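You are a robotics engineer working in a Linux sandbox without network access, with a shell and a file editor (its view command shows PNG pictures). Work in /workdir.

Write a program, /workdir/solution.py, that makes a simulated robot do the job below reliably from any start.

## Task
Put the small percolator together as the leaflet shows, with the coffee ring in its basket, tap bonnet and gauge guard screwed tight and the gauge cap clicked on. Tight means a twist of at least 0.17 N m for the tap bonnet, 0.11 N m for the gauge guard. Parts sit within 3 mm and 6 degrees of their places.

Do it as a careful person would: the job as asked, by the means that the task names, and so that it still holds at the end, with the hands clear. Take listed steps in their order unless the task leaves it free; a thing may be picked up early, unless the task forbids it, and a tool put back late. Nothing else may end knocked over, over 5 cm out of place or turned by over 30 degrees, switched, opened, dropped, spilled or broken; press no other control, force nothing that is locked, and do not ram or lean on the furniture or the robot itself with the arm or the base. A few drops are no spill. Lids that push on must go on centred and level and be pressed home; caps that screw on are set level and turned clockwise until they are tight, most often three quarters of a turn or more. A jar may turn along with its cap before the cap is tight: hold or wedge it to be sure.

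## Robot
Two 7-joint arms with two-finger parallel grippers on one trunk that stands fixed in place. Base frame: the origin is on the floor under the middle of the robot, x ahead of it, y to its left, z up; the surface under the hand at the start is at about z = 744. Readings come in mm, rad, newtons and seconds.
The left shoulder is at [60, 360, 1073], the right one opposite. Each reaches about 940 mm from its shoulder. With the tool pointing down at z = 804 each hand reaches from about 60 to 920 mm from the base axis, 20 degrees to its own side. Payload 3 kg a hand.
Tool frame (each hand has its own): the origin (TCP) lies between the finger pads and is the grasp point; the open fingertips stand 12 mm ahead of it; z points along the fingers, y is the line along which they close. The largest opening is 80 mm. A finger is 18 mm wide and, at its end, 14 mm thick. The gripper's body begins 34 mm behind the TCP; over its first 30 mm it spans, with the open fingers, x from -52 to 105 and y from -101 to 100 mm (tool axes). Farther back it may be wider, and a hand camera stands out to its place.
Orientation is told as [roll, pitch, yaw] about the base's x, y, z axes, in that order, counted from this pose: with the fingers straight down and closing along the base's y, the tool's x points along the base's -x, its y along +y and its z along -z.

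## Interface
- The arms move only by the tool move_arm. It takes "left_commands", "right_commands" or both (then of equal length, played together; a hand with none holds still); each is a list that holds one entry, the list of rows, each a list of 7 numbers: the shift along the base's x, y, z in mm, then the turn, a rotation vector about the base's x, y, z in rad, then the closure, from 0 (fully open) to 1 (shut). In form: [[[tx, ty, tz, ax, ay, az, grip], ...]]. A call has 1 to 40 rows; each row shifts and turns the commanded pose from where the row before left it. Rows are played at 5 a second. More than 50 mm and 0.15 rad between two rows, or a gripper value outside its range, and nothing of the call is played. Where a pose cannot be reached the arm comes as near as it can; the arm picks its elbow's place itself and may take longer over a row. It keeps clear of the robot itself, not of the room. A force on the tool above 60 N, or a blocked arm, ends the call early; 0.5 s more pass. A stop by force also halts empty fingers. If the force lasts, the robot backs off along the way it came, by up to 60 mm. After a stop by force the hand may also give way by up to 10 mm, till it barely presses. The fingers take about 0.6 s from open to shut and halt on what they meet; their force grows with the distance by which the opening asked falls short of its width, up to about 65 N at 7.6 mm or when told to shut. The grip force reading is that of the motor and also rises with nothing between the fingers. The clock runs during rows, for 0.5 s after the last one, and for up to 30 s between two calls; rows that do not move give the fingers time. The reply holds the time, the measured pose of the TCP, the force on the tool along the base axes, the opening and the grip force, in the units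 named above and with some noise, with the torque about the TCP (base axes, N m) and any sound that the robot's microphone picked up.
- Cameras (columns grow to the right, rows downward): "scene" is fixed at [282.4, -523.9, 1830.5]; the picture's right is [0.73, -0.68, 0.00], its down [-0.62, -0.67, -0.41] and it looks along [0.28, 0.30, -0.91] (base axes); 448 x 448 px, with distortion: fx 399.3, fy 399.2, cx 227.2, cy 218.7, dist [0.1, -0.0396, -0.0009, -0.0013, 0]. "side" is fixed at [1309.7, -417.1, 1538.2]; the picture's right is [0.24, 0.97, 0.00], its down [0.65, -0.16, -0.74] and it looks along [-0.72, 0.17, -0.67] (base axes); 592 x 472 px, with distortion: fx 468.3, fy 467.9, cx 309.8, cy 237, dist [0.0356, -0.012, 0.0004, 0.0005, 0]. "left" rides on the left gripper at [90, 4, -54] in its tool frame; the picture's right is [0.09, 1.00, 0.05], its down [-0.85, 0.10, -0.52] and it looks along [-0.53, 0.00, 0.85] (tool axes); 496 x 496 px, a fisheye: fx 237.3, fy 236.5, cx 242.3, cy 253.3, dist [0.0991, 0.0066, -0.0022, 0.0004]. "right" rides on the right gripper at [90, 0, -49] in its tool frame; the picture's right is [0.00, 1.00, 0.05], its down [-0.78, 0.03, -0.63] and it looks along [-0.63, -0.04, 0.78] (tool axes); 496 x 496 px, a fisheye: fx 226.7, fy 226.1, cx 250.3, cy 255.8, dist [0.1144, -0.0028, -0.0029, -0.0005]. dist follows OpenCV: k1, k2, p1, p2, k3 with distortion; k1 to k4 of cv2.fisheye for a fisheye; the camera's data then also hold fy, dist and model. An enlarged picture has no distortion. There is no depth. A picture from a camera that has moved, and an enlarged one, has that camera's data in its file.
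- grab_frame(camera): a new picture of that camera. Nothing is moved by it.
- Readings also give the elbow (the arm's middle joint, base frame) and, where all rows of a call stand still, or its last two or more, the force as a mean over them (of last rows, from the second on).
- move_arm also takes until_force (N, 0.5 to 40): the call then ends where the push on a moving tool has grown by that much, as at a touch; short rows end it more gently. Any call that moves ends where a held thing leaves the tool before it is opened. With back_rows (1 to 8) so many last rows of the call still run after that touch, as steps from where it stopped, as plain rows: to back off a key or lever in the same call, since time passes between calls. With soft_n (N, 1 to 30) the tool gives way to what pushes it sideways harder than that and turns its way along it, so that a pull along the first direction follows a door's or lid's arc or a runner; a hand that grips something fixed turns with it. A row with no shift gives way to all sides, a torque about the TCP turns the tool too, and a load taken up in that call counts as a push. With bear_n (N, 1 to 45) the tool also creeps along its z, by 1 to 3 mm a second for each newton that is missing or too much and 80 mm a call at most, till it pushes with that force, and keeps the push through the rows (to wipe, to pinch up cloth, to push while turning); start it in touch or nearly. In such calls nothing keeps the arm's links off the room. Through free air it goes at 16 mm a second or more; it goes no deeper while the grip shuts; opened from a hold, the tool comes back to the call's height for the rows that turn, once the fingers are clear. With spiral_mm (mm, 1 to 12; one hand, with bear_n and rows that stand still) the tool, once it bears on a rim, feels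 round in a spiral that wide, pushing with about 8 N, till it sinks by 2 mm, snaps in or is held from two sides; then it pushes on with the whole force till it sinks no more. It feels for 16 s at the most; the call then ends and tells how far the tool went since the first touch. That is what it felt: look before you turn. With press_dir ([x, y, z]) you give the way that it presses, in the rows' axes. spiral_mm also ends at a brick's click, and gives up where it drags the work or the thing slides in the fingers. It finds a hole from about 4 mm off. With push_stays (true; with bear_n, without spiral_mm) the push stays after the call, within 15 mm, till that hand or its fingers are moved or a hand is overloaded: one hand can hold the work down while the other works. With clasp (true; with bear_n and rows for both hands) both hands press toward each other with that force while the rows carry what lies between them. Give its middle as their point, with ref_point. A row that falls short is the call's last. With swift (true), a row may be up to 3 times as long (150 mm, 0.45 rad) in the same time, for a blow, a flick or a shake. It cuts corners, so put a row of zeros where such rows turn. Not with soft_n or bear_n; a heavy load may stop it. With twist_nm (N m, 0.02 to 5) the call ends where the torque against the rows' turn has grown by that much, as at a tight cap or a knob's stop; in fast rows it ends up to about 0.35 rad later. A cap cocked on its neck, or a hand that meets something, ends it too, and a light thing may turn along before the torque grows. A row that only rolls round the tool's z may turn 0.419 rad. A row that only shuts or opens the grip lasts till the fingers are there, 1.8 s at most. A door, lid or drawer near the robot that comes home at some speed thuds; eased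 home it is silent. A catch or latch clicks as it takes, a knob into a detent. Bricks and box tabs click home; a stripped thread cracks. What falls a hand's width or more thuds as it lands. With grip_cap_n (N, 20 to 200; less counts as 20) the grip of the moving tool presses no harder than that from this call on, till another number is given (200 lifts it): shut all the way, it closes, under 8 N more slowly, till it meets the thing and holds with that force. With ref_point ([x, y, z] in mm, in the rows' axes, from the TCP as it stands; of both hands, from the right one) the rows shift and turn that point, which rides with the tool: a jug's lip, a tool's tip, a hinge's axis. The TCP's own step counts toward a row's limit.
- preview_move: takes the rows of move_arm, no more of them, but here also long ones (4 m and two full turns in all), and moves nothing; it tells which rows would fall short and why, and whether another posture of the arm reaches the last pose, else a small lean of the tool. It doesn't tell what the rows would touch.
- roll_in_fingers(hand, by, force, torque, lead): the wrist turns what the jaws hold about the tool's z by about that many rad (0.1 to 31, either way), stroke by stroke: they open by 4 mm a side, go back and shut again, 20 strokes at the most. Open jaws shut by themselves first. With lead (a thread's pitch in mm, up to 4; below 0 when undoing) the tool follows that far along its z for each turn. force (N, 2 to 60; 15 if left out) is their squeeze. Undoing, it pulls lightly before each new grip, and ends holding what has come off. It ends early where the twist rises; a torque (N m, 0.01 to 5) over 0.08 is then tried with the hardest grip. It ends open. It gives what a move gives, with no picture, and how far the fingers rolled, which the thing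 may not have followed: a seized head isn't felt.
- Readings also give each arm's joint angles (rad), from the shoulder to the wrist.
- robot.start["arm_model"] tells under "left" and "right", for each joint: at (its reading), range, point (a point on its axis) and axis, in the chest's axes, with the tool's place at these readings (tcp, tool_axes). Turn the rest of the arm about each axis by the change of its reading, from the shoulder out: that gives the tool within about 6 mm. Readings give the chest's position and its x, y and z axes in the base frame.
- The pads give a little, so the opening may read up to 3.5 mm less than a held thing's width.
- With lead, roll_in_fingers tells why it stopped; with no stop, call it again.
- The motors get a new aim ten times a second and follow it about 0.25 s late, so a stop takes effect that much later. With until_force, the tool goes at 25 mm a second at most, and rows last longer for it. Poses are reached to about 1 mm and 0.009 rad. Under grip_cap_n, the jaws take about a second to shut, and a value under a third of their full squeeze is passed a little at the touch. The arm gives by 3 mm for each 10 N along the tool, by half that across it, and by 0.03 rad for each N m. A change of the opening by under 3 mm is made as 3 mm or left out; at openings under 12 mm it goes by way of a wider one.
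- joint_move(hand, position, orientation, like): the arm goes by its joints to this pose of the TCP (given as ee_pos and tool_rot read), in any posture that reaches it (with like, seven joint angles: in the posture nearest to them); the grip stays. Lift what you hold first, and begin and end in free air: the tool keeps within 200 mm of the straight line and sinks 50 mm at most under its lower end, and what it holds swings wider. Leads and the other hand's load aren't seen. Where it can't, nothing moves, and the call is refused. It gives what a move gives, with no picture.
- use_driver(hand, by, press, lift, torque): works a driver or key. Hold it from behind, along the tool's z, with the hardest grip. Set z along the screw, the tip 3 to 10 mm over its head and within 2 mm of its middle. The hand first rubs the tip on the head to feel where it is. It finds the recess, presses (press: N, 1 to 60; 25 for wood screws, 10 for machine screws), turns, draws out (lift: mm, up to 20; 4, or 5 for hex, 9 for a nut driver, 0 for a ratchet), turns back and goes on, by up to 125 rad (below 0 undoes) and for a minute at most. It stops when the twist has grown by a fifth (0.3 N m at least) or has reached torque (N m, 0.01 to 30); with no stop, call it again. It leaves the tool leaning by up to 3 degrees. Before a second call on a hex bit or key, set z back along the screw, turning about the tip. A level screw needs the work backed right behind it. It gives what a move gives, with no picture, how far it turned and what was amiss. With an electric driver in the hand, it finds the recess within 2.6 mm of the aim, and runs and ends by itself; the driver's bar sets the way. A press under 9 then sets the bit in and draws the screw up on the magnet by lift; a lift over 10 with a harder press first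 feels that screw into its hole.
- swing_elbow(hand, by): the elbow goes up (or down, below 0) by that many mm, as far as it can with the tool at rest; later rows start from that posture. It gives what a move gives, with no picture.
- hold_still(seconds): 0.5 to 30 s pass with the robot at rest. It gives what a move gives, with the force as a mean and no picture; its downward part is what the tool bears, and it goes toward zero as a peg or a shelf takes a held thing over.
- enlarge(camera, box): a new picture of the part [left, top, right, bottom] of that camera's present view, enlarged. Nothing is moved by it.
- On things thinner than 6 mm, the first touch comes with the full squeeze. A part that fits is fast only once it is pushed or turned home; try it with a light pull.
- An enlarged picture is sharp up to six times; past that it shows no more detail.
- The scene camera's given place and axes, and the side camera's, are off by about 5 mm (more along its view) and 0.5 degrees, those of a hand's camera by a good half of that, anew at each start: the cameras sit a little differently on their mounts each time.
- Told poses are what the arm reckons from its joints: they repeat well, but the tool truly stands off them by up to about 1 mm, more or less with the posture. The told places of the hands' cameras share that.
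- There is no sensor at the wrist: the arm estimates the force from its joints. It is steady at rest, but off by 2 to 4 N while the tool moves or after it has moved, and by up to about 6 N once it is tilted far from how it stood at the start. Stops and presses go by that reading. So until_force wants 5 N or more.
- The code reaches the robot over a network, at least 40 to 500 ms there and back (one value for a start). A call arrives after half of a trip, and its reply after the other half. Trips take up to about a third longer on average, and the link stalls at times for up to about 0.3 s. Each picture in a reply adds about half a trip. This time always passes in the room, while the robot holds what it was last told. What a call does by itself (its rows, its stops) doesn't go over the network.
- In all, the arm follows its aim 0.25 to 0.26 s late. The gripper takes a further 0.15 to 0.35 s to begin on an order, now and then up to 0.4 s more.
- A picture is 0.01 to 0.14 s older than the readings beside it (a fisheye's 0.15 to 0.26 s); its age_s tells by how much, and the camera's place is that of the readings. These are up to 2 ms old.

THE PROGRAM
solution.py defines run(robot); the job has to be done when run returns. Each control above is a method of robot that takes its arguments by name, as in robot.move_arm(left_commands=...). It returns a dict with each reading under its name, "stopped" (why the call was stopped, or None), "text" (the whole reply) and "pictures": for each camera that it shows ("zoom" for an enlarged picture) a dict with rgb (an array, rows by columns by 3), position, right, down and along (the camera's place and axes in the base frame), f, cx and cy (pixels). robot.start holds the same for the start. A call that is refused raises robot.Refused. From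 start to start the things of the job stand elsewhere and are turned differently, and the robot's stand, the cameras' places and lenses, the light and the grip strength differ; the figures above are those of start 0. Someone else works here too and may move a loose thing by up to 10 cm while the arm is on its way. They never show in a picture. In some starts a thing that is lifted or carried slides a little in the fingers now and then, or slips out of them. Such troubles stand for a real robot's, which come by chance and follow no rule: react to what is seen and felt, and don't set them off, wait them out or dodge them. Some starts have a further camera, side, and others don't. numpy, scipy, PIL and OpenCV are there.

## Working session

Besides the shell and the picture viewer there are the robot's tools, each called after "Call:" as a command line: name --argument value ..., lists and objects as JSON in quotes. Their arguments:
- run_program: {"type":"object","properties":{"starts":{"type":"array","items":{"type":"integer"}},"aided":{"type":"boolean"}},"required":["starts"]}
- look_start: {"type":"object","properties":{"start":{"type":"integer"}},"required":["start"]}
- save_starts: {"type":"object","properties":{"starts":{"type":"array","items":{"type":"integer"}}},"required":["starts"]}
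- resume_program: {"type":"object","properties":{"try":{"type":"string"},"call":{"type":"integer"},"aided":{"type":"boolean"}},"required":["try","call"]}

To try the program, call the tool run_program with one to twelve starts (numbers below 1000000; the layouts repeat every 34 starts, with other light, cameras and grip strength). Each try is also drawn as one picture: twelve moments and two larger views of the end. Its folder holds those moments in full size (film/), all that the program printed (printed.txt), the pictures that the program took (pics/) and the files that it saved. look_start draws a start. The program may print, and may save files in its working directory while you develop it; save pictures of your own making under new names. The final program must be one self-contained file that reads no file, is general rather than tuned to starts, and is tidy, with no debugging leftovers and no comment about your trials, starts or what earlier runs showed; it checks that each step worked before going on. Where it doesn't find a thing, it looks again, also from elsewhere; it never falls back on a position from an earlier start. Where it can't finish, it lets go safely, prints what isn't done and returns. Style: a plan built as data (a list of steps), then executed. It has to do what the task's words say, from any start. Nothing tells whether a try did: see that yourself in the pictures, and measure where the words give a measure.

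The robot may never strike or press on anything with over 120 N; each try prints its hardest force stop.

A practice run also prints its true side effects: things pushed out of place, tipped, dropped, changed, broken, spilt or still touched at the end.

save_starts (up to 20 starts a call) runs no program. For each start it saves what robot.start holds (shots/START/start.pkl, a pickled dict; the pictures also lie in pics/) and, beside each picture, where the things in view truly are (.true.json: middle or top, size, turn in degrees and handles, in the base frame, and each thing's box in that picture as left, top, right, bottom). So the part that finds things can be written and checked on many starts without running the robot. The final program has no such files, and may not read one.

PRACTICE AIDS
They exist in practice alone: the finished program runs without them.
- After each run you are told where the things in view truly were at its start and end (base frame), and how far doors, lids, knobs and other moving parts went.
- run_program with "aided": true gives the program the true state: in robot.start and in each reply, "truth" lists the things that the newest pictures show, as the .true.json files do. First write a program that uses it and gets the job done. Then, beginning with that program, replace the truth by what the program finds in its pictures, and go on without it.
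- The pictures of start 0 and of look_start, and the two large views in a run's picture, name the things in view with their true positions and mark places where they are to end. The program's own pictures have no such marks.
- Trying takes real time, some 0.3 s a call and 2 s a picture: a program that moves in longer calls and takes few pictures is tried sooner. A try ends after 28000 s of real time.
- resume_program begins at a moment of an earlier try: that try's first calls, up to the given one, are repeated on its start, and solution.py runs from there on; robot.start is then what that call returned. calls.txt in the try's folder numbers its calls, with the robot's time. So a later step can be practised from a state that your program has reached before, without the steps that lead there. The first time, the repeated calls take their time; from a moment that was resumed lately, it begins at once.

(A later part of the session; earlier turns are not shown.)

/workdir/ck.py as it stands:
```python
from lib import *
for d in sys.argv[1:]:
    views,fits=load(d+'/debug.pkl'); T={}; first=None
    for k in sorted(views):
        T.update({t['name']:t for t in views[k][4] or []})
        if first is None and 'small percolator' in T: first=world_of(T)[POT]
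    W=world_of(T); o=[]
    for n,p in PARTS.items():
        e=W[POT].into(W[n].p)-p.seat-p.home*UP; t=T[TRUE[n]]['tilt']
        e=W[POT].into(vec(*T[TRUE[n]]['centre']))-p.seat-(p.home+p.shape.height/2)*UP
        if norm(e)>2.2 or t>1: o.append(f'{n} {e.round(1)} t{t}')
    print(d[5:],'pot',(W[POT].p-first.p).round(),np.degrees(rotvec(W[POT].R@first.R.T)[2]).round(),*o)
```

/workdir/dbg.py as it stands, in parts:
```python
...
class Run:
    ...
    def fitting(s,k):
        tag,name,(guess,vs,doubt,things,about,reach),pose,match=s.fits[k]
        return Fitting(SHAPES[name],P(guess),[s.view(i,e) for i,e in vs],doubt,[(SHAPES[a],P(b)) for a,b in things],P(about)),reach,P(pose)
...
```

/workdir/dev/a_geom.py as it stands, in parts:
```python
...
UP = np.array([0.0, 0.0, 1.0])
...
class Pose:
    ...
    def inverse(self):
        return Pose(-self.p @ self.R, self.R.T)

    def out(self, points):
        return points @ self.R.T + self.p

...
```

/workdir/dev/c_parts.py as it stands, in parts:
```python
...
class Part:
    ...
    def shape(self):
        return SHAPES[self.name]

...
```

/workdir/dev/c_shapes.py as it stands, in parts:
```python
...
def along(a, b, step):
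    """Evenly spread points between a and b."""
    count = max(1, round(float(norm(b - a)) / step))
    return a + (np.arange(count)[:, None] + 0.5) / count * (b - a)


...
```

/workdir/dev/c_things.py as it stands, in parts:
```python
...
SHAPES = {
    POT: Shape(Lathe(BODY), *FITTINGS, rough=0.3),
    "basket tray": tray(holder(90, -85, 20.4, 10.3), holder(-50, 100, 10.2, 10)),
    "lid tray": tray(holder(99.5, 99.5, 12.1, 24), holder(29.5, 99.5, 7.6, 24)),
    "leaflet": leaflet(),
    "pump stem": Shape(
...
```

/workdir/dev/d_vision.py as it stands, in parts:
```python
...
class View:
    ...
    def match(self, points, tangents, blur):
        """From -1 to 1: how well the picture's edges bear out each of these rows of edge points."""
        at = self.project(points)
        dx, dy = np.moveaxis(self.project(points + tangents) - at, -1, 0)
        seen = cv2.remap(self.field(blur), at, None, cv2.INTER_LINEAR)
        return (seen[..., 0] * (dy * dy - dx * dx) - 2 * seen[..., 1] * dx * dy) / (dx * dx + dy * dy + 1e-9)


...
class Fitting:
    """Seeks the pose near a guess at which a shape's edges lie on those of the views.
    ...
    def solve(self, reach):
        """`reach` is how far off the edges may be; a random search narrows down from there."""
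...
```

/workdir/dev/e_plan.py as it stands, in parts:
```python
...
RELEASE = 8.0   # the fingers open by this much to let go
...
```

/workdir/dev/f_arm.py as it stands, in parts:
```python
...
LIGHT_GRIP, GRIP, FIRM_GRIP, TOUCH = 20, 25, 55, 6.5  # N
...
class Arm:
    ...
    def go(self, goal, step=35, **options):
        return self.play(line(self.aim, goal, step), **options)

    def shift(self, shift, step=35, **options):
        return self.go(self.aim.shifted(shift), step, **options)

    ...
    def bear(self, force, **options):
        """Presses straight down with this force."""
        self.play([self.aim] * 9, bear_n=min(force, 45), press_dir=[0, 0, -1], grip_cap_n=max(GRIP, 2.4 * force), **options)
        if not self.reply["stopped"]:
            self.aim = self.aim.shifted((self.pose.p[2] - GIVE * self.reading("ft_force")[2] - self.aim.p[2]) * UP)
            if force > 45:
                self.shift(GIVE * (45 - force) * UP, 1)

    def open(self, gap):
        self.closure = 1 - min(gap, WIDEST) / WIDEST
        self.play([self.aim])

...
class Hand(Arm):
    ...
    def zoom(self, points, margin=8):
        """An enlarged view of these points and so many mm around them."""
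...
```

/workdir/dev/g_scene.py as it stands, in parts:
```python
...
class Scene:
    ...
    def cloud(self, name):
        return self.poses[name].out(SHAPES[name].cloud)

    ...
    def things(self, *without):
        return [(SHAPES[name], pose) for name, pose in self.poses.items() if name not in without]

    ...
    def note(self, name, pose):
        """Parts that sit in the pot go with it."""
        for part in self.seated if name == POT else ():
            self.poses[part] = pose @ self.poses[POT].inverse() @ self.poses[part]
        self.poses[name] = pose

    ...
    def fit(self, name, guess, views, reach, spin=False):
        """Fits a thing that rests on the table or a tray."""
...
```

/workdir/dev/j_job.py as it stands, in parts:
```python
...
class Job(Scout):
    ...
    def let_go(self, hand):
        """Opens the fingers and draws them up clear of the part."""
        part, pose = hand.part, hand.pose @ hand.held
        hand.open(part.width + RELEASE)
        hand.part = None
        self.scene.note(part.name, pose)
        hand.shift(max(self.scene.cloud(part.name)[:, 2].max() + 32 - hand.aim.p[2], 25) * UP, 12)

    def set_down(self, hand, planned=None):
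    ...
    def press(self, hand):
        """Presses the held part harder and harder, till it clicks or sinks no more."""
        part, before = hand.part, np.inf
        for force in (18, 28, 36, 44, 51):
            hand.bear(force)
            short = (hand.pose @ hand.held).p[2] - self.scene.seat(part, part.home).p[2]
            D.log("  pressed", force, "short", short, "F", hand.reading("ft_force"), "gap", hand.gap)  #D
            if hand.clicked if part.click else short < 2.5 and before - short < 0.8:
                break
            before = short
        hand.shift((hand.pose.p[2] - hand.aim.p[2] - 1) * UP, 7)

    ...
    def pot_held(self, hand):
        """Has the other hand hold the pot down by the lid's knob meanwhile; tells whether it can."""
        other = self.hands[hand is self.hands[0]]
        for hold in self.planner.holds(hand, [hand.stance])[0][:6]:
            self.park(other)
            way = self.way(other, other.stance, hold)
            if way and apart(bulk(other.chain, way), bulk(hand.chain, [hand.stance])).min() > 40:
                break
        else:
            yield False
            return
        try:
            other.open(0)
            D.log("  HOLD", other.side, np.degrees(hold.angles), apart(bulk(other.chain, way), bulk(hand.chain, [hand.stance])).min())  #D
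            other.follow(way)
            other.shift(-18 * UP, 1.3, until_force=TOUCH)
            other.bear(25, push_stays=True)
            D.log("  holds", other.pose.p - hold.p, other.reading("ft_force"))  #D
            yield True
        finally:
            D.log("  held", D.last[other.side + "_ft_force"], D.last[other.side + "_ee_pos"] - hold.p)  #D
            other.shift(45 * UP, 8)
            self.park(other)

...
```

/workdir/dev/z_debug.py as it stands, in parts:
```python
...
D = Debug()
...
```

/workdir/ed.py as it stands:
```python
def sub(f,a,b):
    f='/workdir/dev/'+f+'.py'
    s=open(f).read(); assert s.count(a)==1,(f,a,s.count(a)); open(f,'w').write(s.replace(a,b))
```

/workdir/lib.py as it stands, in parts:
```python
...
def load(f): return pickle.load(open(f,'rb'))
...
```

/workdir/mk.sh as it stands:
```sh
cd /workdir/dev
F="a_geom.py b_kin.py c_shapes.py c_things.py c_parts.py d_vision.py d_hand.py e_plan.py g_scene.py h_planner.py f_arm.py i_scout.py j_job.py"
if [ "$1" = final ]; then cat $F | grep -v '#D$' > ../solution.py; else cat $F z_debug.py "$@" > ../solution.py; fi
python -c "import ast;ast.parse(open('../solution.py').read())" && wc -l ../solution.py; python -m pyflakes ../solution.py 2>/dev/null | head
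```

View /workdir/v/z.png

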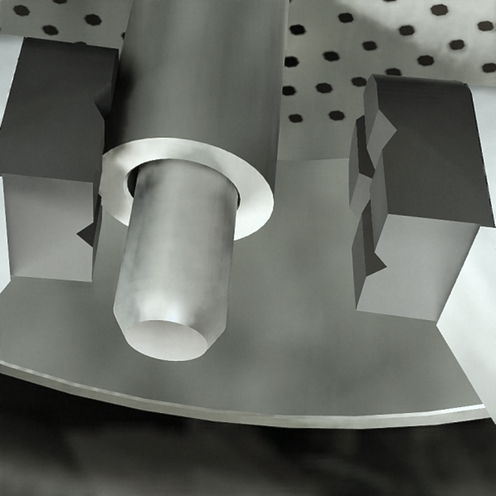

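```bash
cd /workdir && grep -n "FAINT, \|SEEN, " dev/d_vision.py | head -3; python3 - <<'EOF'
from ed import sub
sub('j_job','''        """Opens the fingers and draws them up clear of the part."""
        part, pose = hand.part, hand.pose @ hand.held
        hand.open(part.width + RELEASE)
        hand.part = None
        self.scene.note(part.name, pose)
        hand.shift(max(self.scene.cloud(part.name)[:, 2].max() + 32 - hand.aim.p[2], 25) * UP, 12)
''','''        """Opens the fingers and draws them up clear of the part; if it clings to one, they go back and open wider."""
        scene, part, pose, low = self.scene, hand.part, hand.pose @ hand.held, hand.pose
        hand.part = None
        scene.note(part.name, pose)
        clear = max(scene.cloud(part.name)[:, 2].max() + 32, low.p[2] + 25)
        for play in (RELEASE, 22, 38):
            if play > RELEASE:
                hand.go(low, 3, until_force=TOUCH)
            hand.open(part.width + play)
            hand.shift((clear - hand.aim.p[2]) * UP, 12)
            if not hand.trails(part, pose, scene.things(part.name)):
                return
''')
s=open('dev/f_arm.py').read().rstrip('\n')
open('dev/f_arm.py','w').write(s+'''

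    def trails(self, part, left, things):
        """Whether the part that was let go at this pose has come along."""
        poses = self.pose @ self.held, left
        view = self.zoom(np.concatenate([pose.out(part.shape.cloud) for pose in poses]))
        came, stayed = (Fitting(part.shape, pose, [view], (3, 3, 1.2, 0.04, 0.04, 0), things).solve(6) for pose in poses)
        D.fit("trails %.2f" % stayed.match, part.name, came, poses[0])  #D
        return came.sight > 0.3 and came.match > max(0.45, stayed.match + 0.1)


''')
EOF
sh mk.sh; cat > t37.py <<'EOF'
from dbg import *
r=Run('042_start75'); v=r.view(125); F,_,p=r.fitting(78)
held=r.view(122).tool.inverse()@p
for pose in (v.tool@held,p):
    f=Fitting(SHAPES['basket'],pose,[v],(3,3,1.2,.04,.04,0),F.things).solve(6); print(f.match,f.sight,f.pose.p-pose.p)
EOF
python3 t37.py
```

```text
4:FAINT, SEEN, SURE = 0.3, 0.48, 0.6  # grades of how well a picture bears out a shape
2224 ../solution.py
0.6823387145996094 0.696 [ 0.73 -2.6   0.34]
0.13977105915546417 0.8994845360824743 [ 4.73 -1.95  0.4 ]
```

Call:
run_program --starts '[102,103]' --aided true

```text
start 102: the program ran to its end; ended at 971 s after 621 calls; force stops 0; side effects: none; picture: runs/047_start102/film.png
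truly, at the start (base frame, mm): pump stem middle [707.0, -54.0, 823.0], turned 0.0 degrees; stem spring middle [697.0, -12.0, 756.0], turned 19.0 degrees; coffee basket middle [740.0, 83.0, 772.0], turned 133.0 degrees; coffee filter ring middle [478.0, -462.0, 757.0], turned 56.0 degrees; spreader plate middle [569.0, 26.0, 756.0], turned 33.0 degrees; percolator lid middle [576.0, -596.0, 771.0], turned 109.0 degrees; tap seat cup middle [655.0, 106.0, 767.0], turned -18.0 degrees; tap spring middle [787.0, -108.0, 751.0], turned -56.0 degrees; sight tube middle [574.0, -481.0, 811.0], turned -112.0 degrees; tap bonnet middle [608.0, 154.0, 776.0], turned 142.0 degrees; gauge guard middle [634.0, -493.0, 810.0], turned -133.0 degrees; gauge cap middle [445.0, -557.0, 760.0], turned -169.0 degrees; basket tray middle [658.0, 59.0, 750.0], turned -113.0 degrees; small percolator middle [674.0, -275.0, 856.0], turned -126.0 degrees; lid tray middle [544.0, -561.0, 756.0], turned -99.0 degrees
truly, at the end (base frame, mm): pump stem middle [697.0, -297.0, 881.0], turned -1.0 degrees; stem spring middle [696.0, -297.0, 885.0], turned 12.0 degrees; coffee basket middle [697.0, -297.0, 917.0], turned 133.0 degrees; coffee filter ring middle [694.0, -294.0, 905.0], turned -17.0 degrees; spreader plate middle [698.0, -297.0, 944.0], turned 32.0 degrees; percolator lid middle [697.0, -296.0, 985.0], turned 104.0 degrees; tap seat cup middle [592.0, -219.0, 838.0], turned -34.0 degrees; tap spring middle [593.0, -219.0, 842.0], turned 10.0 degrees; sight tube middle [581.0, -324.0, 897.0], turned -112.0 degrees; tap bonnet middle [592.0, -219.0, 861.0], turned 81.0 degrees; gauge guard middle [581.0, -323.0, 889.0], turned -132.0 degrees; gauge cap middle [581.0, -323.0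, 955.0], turned -169.0 degrees; lid tray middle [544.0, -561.0, 756.0], turned -99.0 degrees

start 103: the program ran to its end; ended at 1123 s after 662 calls; force stops 0; side effects: none; picture: runs/047_start103/film.png
truly, at the start (base frame, mm): pump stem middle [741.0, 71.0, 814.0], turned -160.0 degrees; stem spring middle [679.0, 72.0, 747.0], turned -55.0 degrees; coffee basket middle [755.0, 207.0, 763.0], turned -119.0 degrees; coffee filter ring middle [512.0, -327.0, 748.0], turned -25.0 degrees; spreader plate middle [606.0, 147.0, 747.0], turned 80.0 degrees; percolator lid middle [574.0, -486.0, 762.0], turned -84.0 degrees; tap seat cup middle [642.0, 242.0, 758.0], turned -108.0 degrees; tap spring middle [669.0, 344.0, 742.0], turned 4.0 degrees; sight tube middle [606.0, -336.0, 802.0], turned -15.0 degrees; tap bonnet middle [604.0, 253.0, 767.0], turned 100.0 degrees; gauge guard middle [673.0, -358.0, 801.0], turned 170.0 degrees; gauge cap middle [438.0, -393.0, 751.0], turned 28.0 degrees; small percolator middle [675.0, -131.0, 847.0], turned -54.0 degrees; basket tray middle [676.0, 177.0, 741.0], turned -105.0 degrees; lid tray middle [547.0, -421.0, 747.0], turned -108.0 degrees
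truly, at the end (base frame, mm): pump stem middle [693.0, -120.0, 872.0], turned -160.0 degrees; stem spring middle [694.0, -120.0, 876.0], turned -50.0 degrees; coffee basket middle [694.0, -120.0, 908.0], turned -119.0 degrees; coffee filter ring middle [694.0, -119.0, 896.0], turned -105.0 degrees; spreader plate middle [694.0, -121.0, 935.0], turned 80.0 degrees; percolator lid middle [691.0, -121.0, 976.0], turned -85.0 degrees; tap seat cup middle [587.0, -195.0, 828.0], turned -77.0 degrees; tap spring middle [588.0, -195.0, 832.0], turned 140.0 degrees; sight tube middle [682.0, -239.0, 888.0], turned -15.0 degrees; tap bonnet middle [587.0, -195.0, 852.0], turned 99.0 degrees; gauge guard middle [682.0, -239.0, 880.0], turned -143.0 degrees; gauge cap middle [682.0, -239.0, 946.0], turned -2.0 degrees
```

```bash
cd /workdir && cat > hl.sh <<'EOF'
# brief: troubles, hold, presses, trails
for d in "$@"; do printf "%s: " ${d#runs/}; awk '/STEP/{s=$5 $6} /TROUBLE|BLOCK|NOT SEAT|limit at|Traceback|FIND/{t=$0; gsub(/  */," ",t); split(t,a," "); printf "[%s %s %s] ", a[1], s, substr(t, index(t,a[3]), 60)} /HOLD/{printf "HOLD %s %s ", $4, $NF} /twisted/{printf "twist "} /pressed/{printf "%s%s:%.0f ", substr(s,1,1), $4, $6} /plumb seat cup m/{match($0,/lean [0-9.]+/); printf "%s ", substr($0,RSTART,RLENGTH)} /trails/{match($0,/ m [0-9.]+/); m=substr($0,RSTART+3,RLENGTH-3); if (m+0>0.35 && m+0>$4-0.1) printf "trail(%s %s/%s) ", s, m, $4} END{print ""}' $d/log.txt; done
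EOF
sh hl.sh runs/047*; python3 ck.py runs/047*; python3 rg.py runs/047*; grep -h "trails" runs/047_start102/log.txt | cut -c14-56 | tr '\n' ';'; awk '/STEP fit coffee/{p=1} /STEP fit spreader/{p=0} p' runs/047_start102/log.txt | grep -v "refine\|travel\|pot perc" | sed 's/  */ /g' | cut -c1-130
```

```text
047_start102: [44  FIND coffee ring [ 542.17 -559.74 744.6 ] 300] [204 lid TROUBLE the right arm was held up on its way (stopped in row] [206 lid FIND lid [ 579.3 -589.6 947.4] 180.0] l18:0 l28:0 HOLD right 97.28 s18:16 s28:13 s36:9 s44:-1 s51:-3 trail(seatcup 0.64/0.66) lean 1.3 g18:-1 
047_start103: [75  FIND coffee ring [ 542.84 -421.66 734.41] 300] l18:-0 l28:-0 twist [294 seatcup NOT SEATED] HOLD left 87.96 s18:9 s28:8 s36:-1 s44:-2 lean 0.8 [353 tapspring BLOCKED 109.64] [362 tapspring BLOCKED 110.75] g18:-0 
047_start102 pot [ 1. -5.  0.] -1.0 coffee ring [ 4.9 -0.3  0.8] t0
047_start103 pot [-4. -5.  0.] -1.0 lid [ 3.5 -0.8  0.2] t0 sight tube [ 2.1 -0.5 -0.8] t0
047_start102 right [ 75.   0. -22.] fac ['-2.27'] gap ['34.6'] rel [-0.  0.] 208.0 1 fin [-2.2  0.5] 0.85 0.72 0.81 0.84
047_start103 right [ 45.   0. -22.] fac ['0.62'] gap ['34.6'] rel [ 0. -0.] 210.0 1 fin [-0.7  0.7] 0.84 0.77 0.82 0.84
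 trails 0.58 pump stem m 0.28 s 1.00 d [-2.; trails 0.05 stem spring m 0.06 s 1.00 d [ ; trails 0.59 basket m 0.20 s 0.89 d [1.3 2.; trails 0.68 coffee ring m 0.32 s 0.88 d [-; trails 0.80 spreader plate m 0.14 s 0.92 d; trails 0.69 lid m 0.14 s 0.92 d [2.2 1.  0; trails 0.66 seat cup m 0.64 s 0.28 d [ 2.8; trails 0.65 tap spring m -0.01 s 1.00 d [-; trails 0.72 bonnet m 0.03 s 0.93 d [-0.1  ; trails 0.79 gauge guard m 0.28 s 1.00 d [ ; trails 0.77 sight tube m 0.23 s 0.42 d [-1; trails 0.91 gauge cap m 0.14 s 1.00 d [ 0.; 126 164 STEP fit coffee ring
 126 164 plan right direct [145. 0. -22.] [ 75. 0. -22.] 11.4
 131 175 suspect gauge cap m 0.46 s 0.85 d [1.7 0. 0.1] lean 0.0 err [1.1 0.8 0.3] #89
 132 175 examine gauge cap m 0.94 s 0.85 d [ 0. -1. -1.3] lean 0.0 err [-0.5 -0.2 -1. ] #90
 133 175 plan right direct [145. 0. -22.] [ 75. 0. -22.] 7.85
 135 180 at coffee ring m 0.73 s 0.93 d [-0. 0.1 0.7] lean 0.0 err [-0. -0.6 -0.7] #92
 149 199 FACING -2.27 [34.6, 35.7, 36.0, 35.3]
 150 201 shut gap 34.6 miss [0.69 0.07 0. ]
 151 201 held coffee ring m 0.85 s 0.82 d [ 0.1 0.5 -0.1] lean 1.0 err [-0. 0.2 -0.6] #93
 154 208 held coffee ring m 0.72 s 0.82 d [-0. 0. -0.2] lean 0.4 err [-0.9 -0.4 -0.9] #94
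 159 212 held coffee ring m 0.81 s 0.82 d [-0.1 -0.1 0.2] lean 0.3 err [ 0. -1.3 -1.6] #96
 159 212 onto basket m 0.72 s 0.71 d [-0.1 0.3 -0.3] lean 0.3 err [-0.9 -0.3 0.2] #98
 160 216 lowered to 207.98 floor 208.28 off [ 0.37 -0.17] F [ 1.5 1.4 -2. ]
 161 216 held coffee ring m 0.84 s 0.82 d [ 0.1 0.1 -0. ] lean 0.2 err [-1.2 -0.8 -0.9] #99
 161 216 TRUE [ 0.49 -0.57 208. ] tilt 1 yaw -15.0 pot [ 697.06 -291.75 744. ] -126.0
 164 219 trails 0.68 coffee ring m 0.32 s 0.88 d [-1.1 -8.8 7.3] lean 13.1 err [ 0.8 -11.1 95.4] #100
 166 219 inspect coffee ring m 0.66 s 0.95 d [-1.4 0.7 -1.6] lean 0.3 err [ 0.4 -1.3 -3.2] #102
 166 219 off [ 1.53 0.27 -0.55] 0.35
 166 219 TRUE [ 2.69 -0.21 152. ] tilt 0 yaw -15.0 pot [ 697.06 -291.75 744. ] -126.0
```

```bash
cd /workdir && cat > rt.py <<'EOF'
import pickle,sys,numpy as np,re
for d in sys.argv[1:]:
    v,f=pickle.load(open(d+'/debug.pkl','rb')); steps=[(int(l.split()[0]),l.split()[3][:2]+' '+l.split()[-1][:6]) for l in open(d+'/log.txt') if 'STEP' in l]
    S={}
    for k in sorted(v):
        T={t['name']:t for t in v[k][4] or []}
        st=[s for c,s in steps if c<k][-1]
        if 'coffee filter ring' in T and 'coffee basket' in T:
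            o=np.subtract(T['coffee filter ring']['centre'],T['coffee basket']['centre'])[:2]
            if np.hypot(*o)<20 and T['coffee filter ring']['centre'][2]<T['coffee basket']['centre'][2]: S.setdefault(st,[]).append(o)
    print(d[5:],*[f'{s}({len(o)}) {np.mean(o,0).round(1)}' for s,o in S.items()])
EOF
python3 rt.py runs/047* runs/042_start{35,40,48,50,53,55,65,66} | sed 's/  */ /g'; python3 ck.py runs/042* runs/040* | cut -c1-130
```

```text
047_start102 fi ring(3) [-1. 1.] fi plate(15) [-1. 1.] fi lid(21) [-1. 1.] fi cup(15) [-1.4 1.3] pl cup(1) [-4. 3.] fi spring(13) [-4. 3.] fi bonnet(12) [-3.8 3. ] sc 0.17(40) [-3.2 3. ] fi guard(11) [-3. 3.] sc 0.11(23) [-3. 3.] fi tube(11) [-3. 3.] fi cap(12) [-3. 3.]
047_start103 fi ring(3) [0. 0.] fi plate(15) [0. 0.] fi lid(14) [0. 0.] fi cup(23) [-0.2 0.4] pl cup(1) [1. 1.] fi spring(25) [1. 1.] fi bonnet(12) [1. 1.2] sc 0.17(32) [0.6 1.4] fi guard(11) [0.3 1. ] sc 0.11(25) [0.7 1.1] fi tube(11) [0. 1.] fi cap(13) [0. 1.]
042_start35 fi ring(2) [-1. -1.] fi plate(22) [-1. -0.9] fi lid(13) [-1.2 0.2] fi cup(14) [-2. 1.] pl cup(1) [-2. 1.] fi spring(25) [-2. 1.] fi bonnet(14) [-2. 1.] sc 0.17(28) [-2.1 0.9] fi guard(16) [-2. 1.] sc 0.11(21) [-2. 0.8] fi tube(11) [-2. 1.] fi cap(12) [-2. 1.]
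042_start40 fi ring(2) [-1. 1.] fi plate(16) [-1. 0.8] fi lid(12) [-1. 0.] fi cup(12) [-1. 0.] pl cup(1) [-1. 0.] fi spring(23) [-1. 0.] fi bonnet(21) [-1. 0.] sc 0.17(26) [-1.2 0.1] fi guard(11) [-1. 0.] sc 0.11(24) [-1. 0.3] fi tube(10) [-1. 0.] fi cap(16) [-1.1 0. ]
042_start48 fi ring(2) [ 2. -1.] fi plate(14) [ 1.8 -1. ] fi lid(12) [ 1.2 -1. ] fi cup(12) [ 1.8 -1.2] pl cup(1) [ 1. -2.] fi spring(14) [ 1. -2.] fi bonnet(13) [ 1. -1.8] sc 0.17(32) [ 1.5 -1.5] fi guard(10) [ 1.8 -1.2] sc 0.11(30) [ 1.2 -1.6] fi tube(10) [ 1. -1.] fi cap(12) [ 1. -1.]
042_start50 fi ring(2) [0. 2.] fi plate(13) [0. 2.] fi lid(19) [0.1 2. ] fi cup(34) [0.1 2. ] pl cup(13) [0. 2.] fi spring(14) [0. 2.] fi bonnet(11) [0.2 2. ] sc 0.17(26) [0.8 1.3] fi guard(10) [0.8 1.2] sc 0.11(22) [0.8 1.5] fi tube(10) [1. 2.] fi cap(11) [1. 2.]
042_start53 fi ring(2) [-1. 0.] fi plate(14) [-1. 0.] fi lid(12) [-1. 0.] fi cup(12) [-1. 0.] pl cup(7) [-1. 0.] fi spring(14) [-1. 0.] fi bonnet(11) [-1.2 0. ] sc 0.17(35) [-1. 0.5] fi guard(10) [-1. 1.] sc 0.11(29) [-1. 0.1] fi tube(11) [-1. 0.] fi cap(12) [-1. 0.]
042_start55 fi ring(2) [ 0. -1.] fi plate(14) [ 0. -1.] fi lid(13) [ 0. -1.] fi cup(12) [ 0. -1.] pl cup(1) [ 0. -1.] fi spring(14) [ 0. -1.] fi bonnet(11) [-0.2 -1. ] sc 0.17(42) [-0.5 -1. ] fi guard(20) [-1. -1.] sc 0.11(26) [-0.4 -1. ] fi tube(10) [-1. -1.] fi cap(12) [-0.9 -0.9]
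042_start65 fi ring(2) [0. 0.] fi plate(15) [0.2 0. ] fi lid(13) [0.8 0. ] fi cup(12) [0. 0.] pl cup(1) [0. 0.] fi spring(12) [0. 0.] fi bonnet(11) [0.2 0. ] sc 0.17(28) [0.3 0. ] fi guard(10) [0. 0.] sc 0.11(26) [0.9 0. ] fi tube(10) [1. 0.] fi cap(11) [1. 0.]
042_start66 fi ring(2) [ 0. -1.] fi plate(24) [ 0. -1.] fi lid(13) [ 0. -0.8] fi cup(12) [ 0. -0.2] pl cup(1) [ 0. -1.] fi spring(27) [ 0. -1.] fi bonnet(11) [ 0. -1.] sc 0.17(29) [-0.2 -0.8] fi guard(10) [ 0. -0.2] sc 0.11(29) [-0.4 -0.8] fi tube(10) [ 0. -1.] fi cap(22) [ 0. -1.]
042_start35 pot [-6.  3.  0.] -4.0 coffee ring [ 2.7 -1.6  0.8] t0 spreader plate [ 2.4 -0.2  0.3] t0 lid [ 3.   0.6 -0.8] t0
042_start36 pot [0. 0. 0.] 0.0 stem spring [ 2.  -0.9  0.1] t0 basket [  74.2 -363.6 -144.4] t0 coffee ring [ 143.1  218.8 -147.2]
042_start40 pot [ -4. -13.   0.] -11.0 coffee ring [2.1 0.6 0.8] t0 lid [2.9 1.2 0.2] t0 gauge guard [ 2.2 -0.3  0.2] t0 gauge cap
042_start48 pot [-1. -8.  0.] 0.0 coffee ring [2.1 0.6 0.8] t0 lid [ 2.7 -0.2  0.2] t0
042_start50 pot [-2. -4.  0.] -6.0 coffee ring [ 0.5 -2.9  0.8] t0
042_start52 pot [-2.  2.  0.] 2.0
042_start53 pot [-6. -1.  0.] -1.0 gauge guard [ 1.8 -0.9 -0.8] t0 sight tube [ 2.4  0.4 -0.8] t0
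042_start55 pot [-15.  13.   0.] -7.0
042_start65 pot [-1. -3.  0.] 1.0 lid [ 2.3 -0.6  0.2] t0
042_start66 pot [3. 3. 0.] -6.0 stem spring [2.5 0.5 0.1] t0 basket [ 2.5 -0.5 -0.4] t0 coffee ring [2.5 0.5 0.8] t0 spreader plat
042_start75 pot [0. 0. 0.] 0.0 pump stem [-10.2 -36.8  -2.9] t32 stem spring [-11.7 -39.5  -3.9] t32 basket [ 10.1  20.5 -49.5] t4
042_start97 pot [0. 1. 0.] 0.0 seat cup [-0.6  0.4  8.1] t9 tap spring [  56.8 -319.2  -85.9] t0 bonnet [  54.6 -383.3  -96.4] t10
040_start18 pot [-4.  8.  0.] -5.0 coffee ring [ 3.4 -4.3  0.8] t0
040_start19 pot [-5.  2.  0.] -6.0 coffee ring [ 3.9 -4.7 -0.2] t0 seat cup [-0.2  0.3  0.1] t2 tap spring [0.7 0.8 0.1] t2
040_start22 pot [7. 3. 0.] -3.0 tap spring [ 8.2 12.5  0.1] t0 sight tube [ 3.  -0.2 -0.8] t0
040_start23 pot [-5.  1.  0.] -3.0 lid [ 1.9 -1.4  0.2] t0 sight tube [2.5 1.3 0.2] t0
040_start24 pot [-15.  -5.   0.] -11.0 lid [ 2.5 -0.6 -0.7] t0 sight tube [ 2.2  0.2 -0.8] t0
040_start26 pot [-11.   3.   0.] 2.0 seat cup [-0.5 -0.   0.1] t3 tap spring [0.2 0.6 0.1] t3 gauge guard [ 2.1 -0.4 -0.8] t0 sigh
040_start30 pot [1. 0. 0.] -2.0 seat cup [0.6 0.6 1.1] t2 tap spring [0.6 0.6 1.1] t2
040_start32 pot [-1. -2.  0.] 1.0
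040_start33 pot [  3. -34.   0.] -20.0 lid [ 2.5 -0.6  0.2] t0
040_start61 pot [-5.  1.  0.] -3.0
040_start62 pot [ 4. -2.  0.] 8.0 coffee ring [ 2.6 -0.7  0.9] t0 tap spring [  8.8 -20.8   0.1] t1 gauge guard [ 2.3 -0.4  0.2] t
040_start63 pot [0. 0. 0.] 0.0 stem spring [ 2.3 -1.5  0.1] t0 basket [ 2.3 -1.5 -0.5] t0 coffee ring [ 7.8 -4.7  0.8] t0 spreader
```

```bash
cd /workdir && python3 - <<'EOF'
from ed import sub
sub('j_job','''        """Presses the held part harder and harder, till it clicks or sinks no more."""
        part, before = hand.part, np.inf
        for force in (18, 28, 36, 44, 51):
''','''        """Presses the held part, harder as long as it is not home, till it clicks or sinks no more."""
        part, force, before = hand.part, 18, np.inf
        for _ in range(7):
''')
sub('j_job','''            before = short
        hand.shift((hand.pose.p[2] - hand.aim.p[2] - 1) * UP, 7)''','''            before, force = short, min(force + 9 * (part.click or short > 0.5 or force < 20), 51)
        hand.shift((hand.pose.p[2] - hand.aim.p[2] - 1) * UP, 3)''')
sub('j_job','other.bear(25, push_stays=True)','other.bear(36, push_stays=True)')
sub('j_job','other.shift(45 * UP, 8)','other.shift(50 * UP, 5)')
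EOF
sh mk.sh
```

```text
2224 ../solution.py
```

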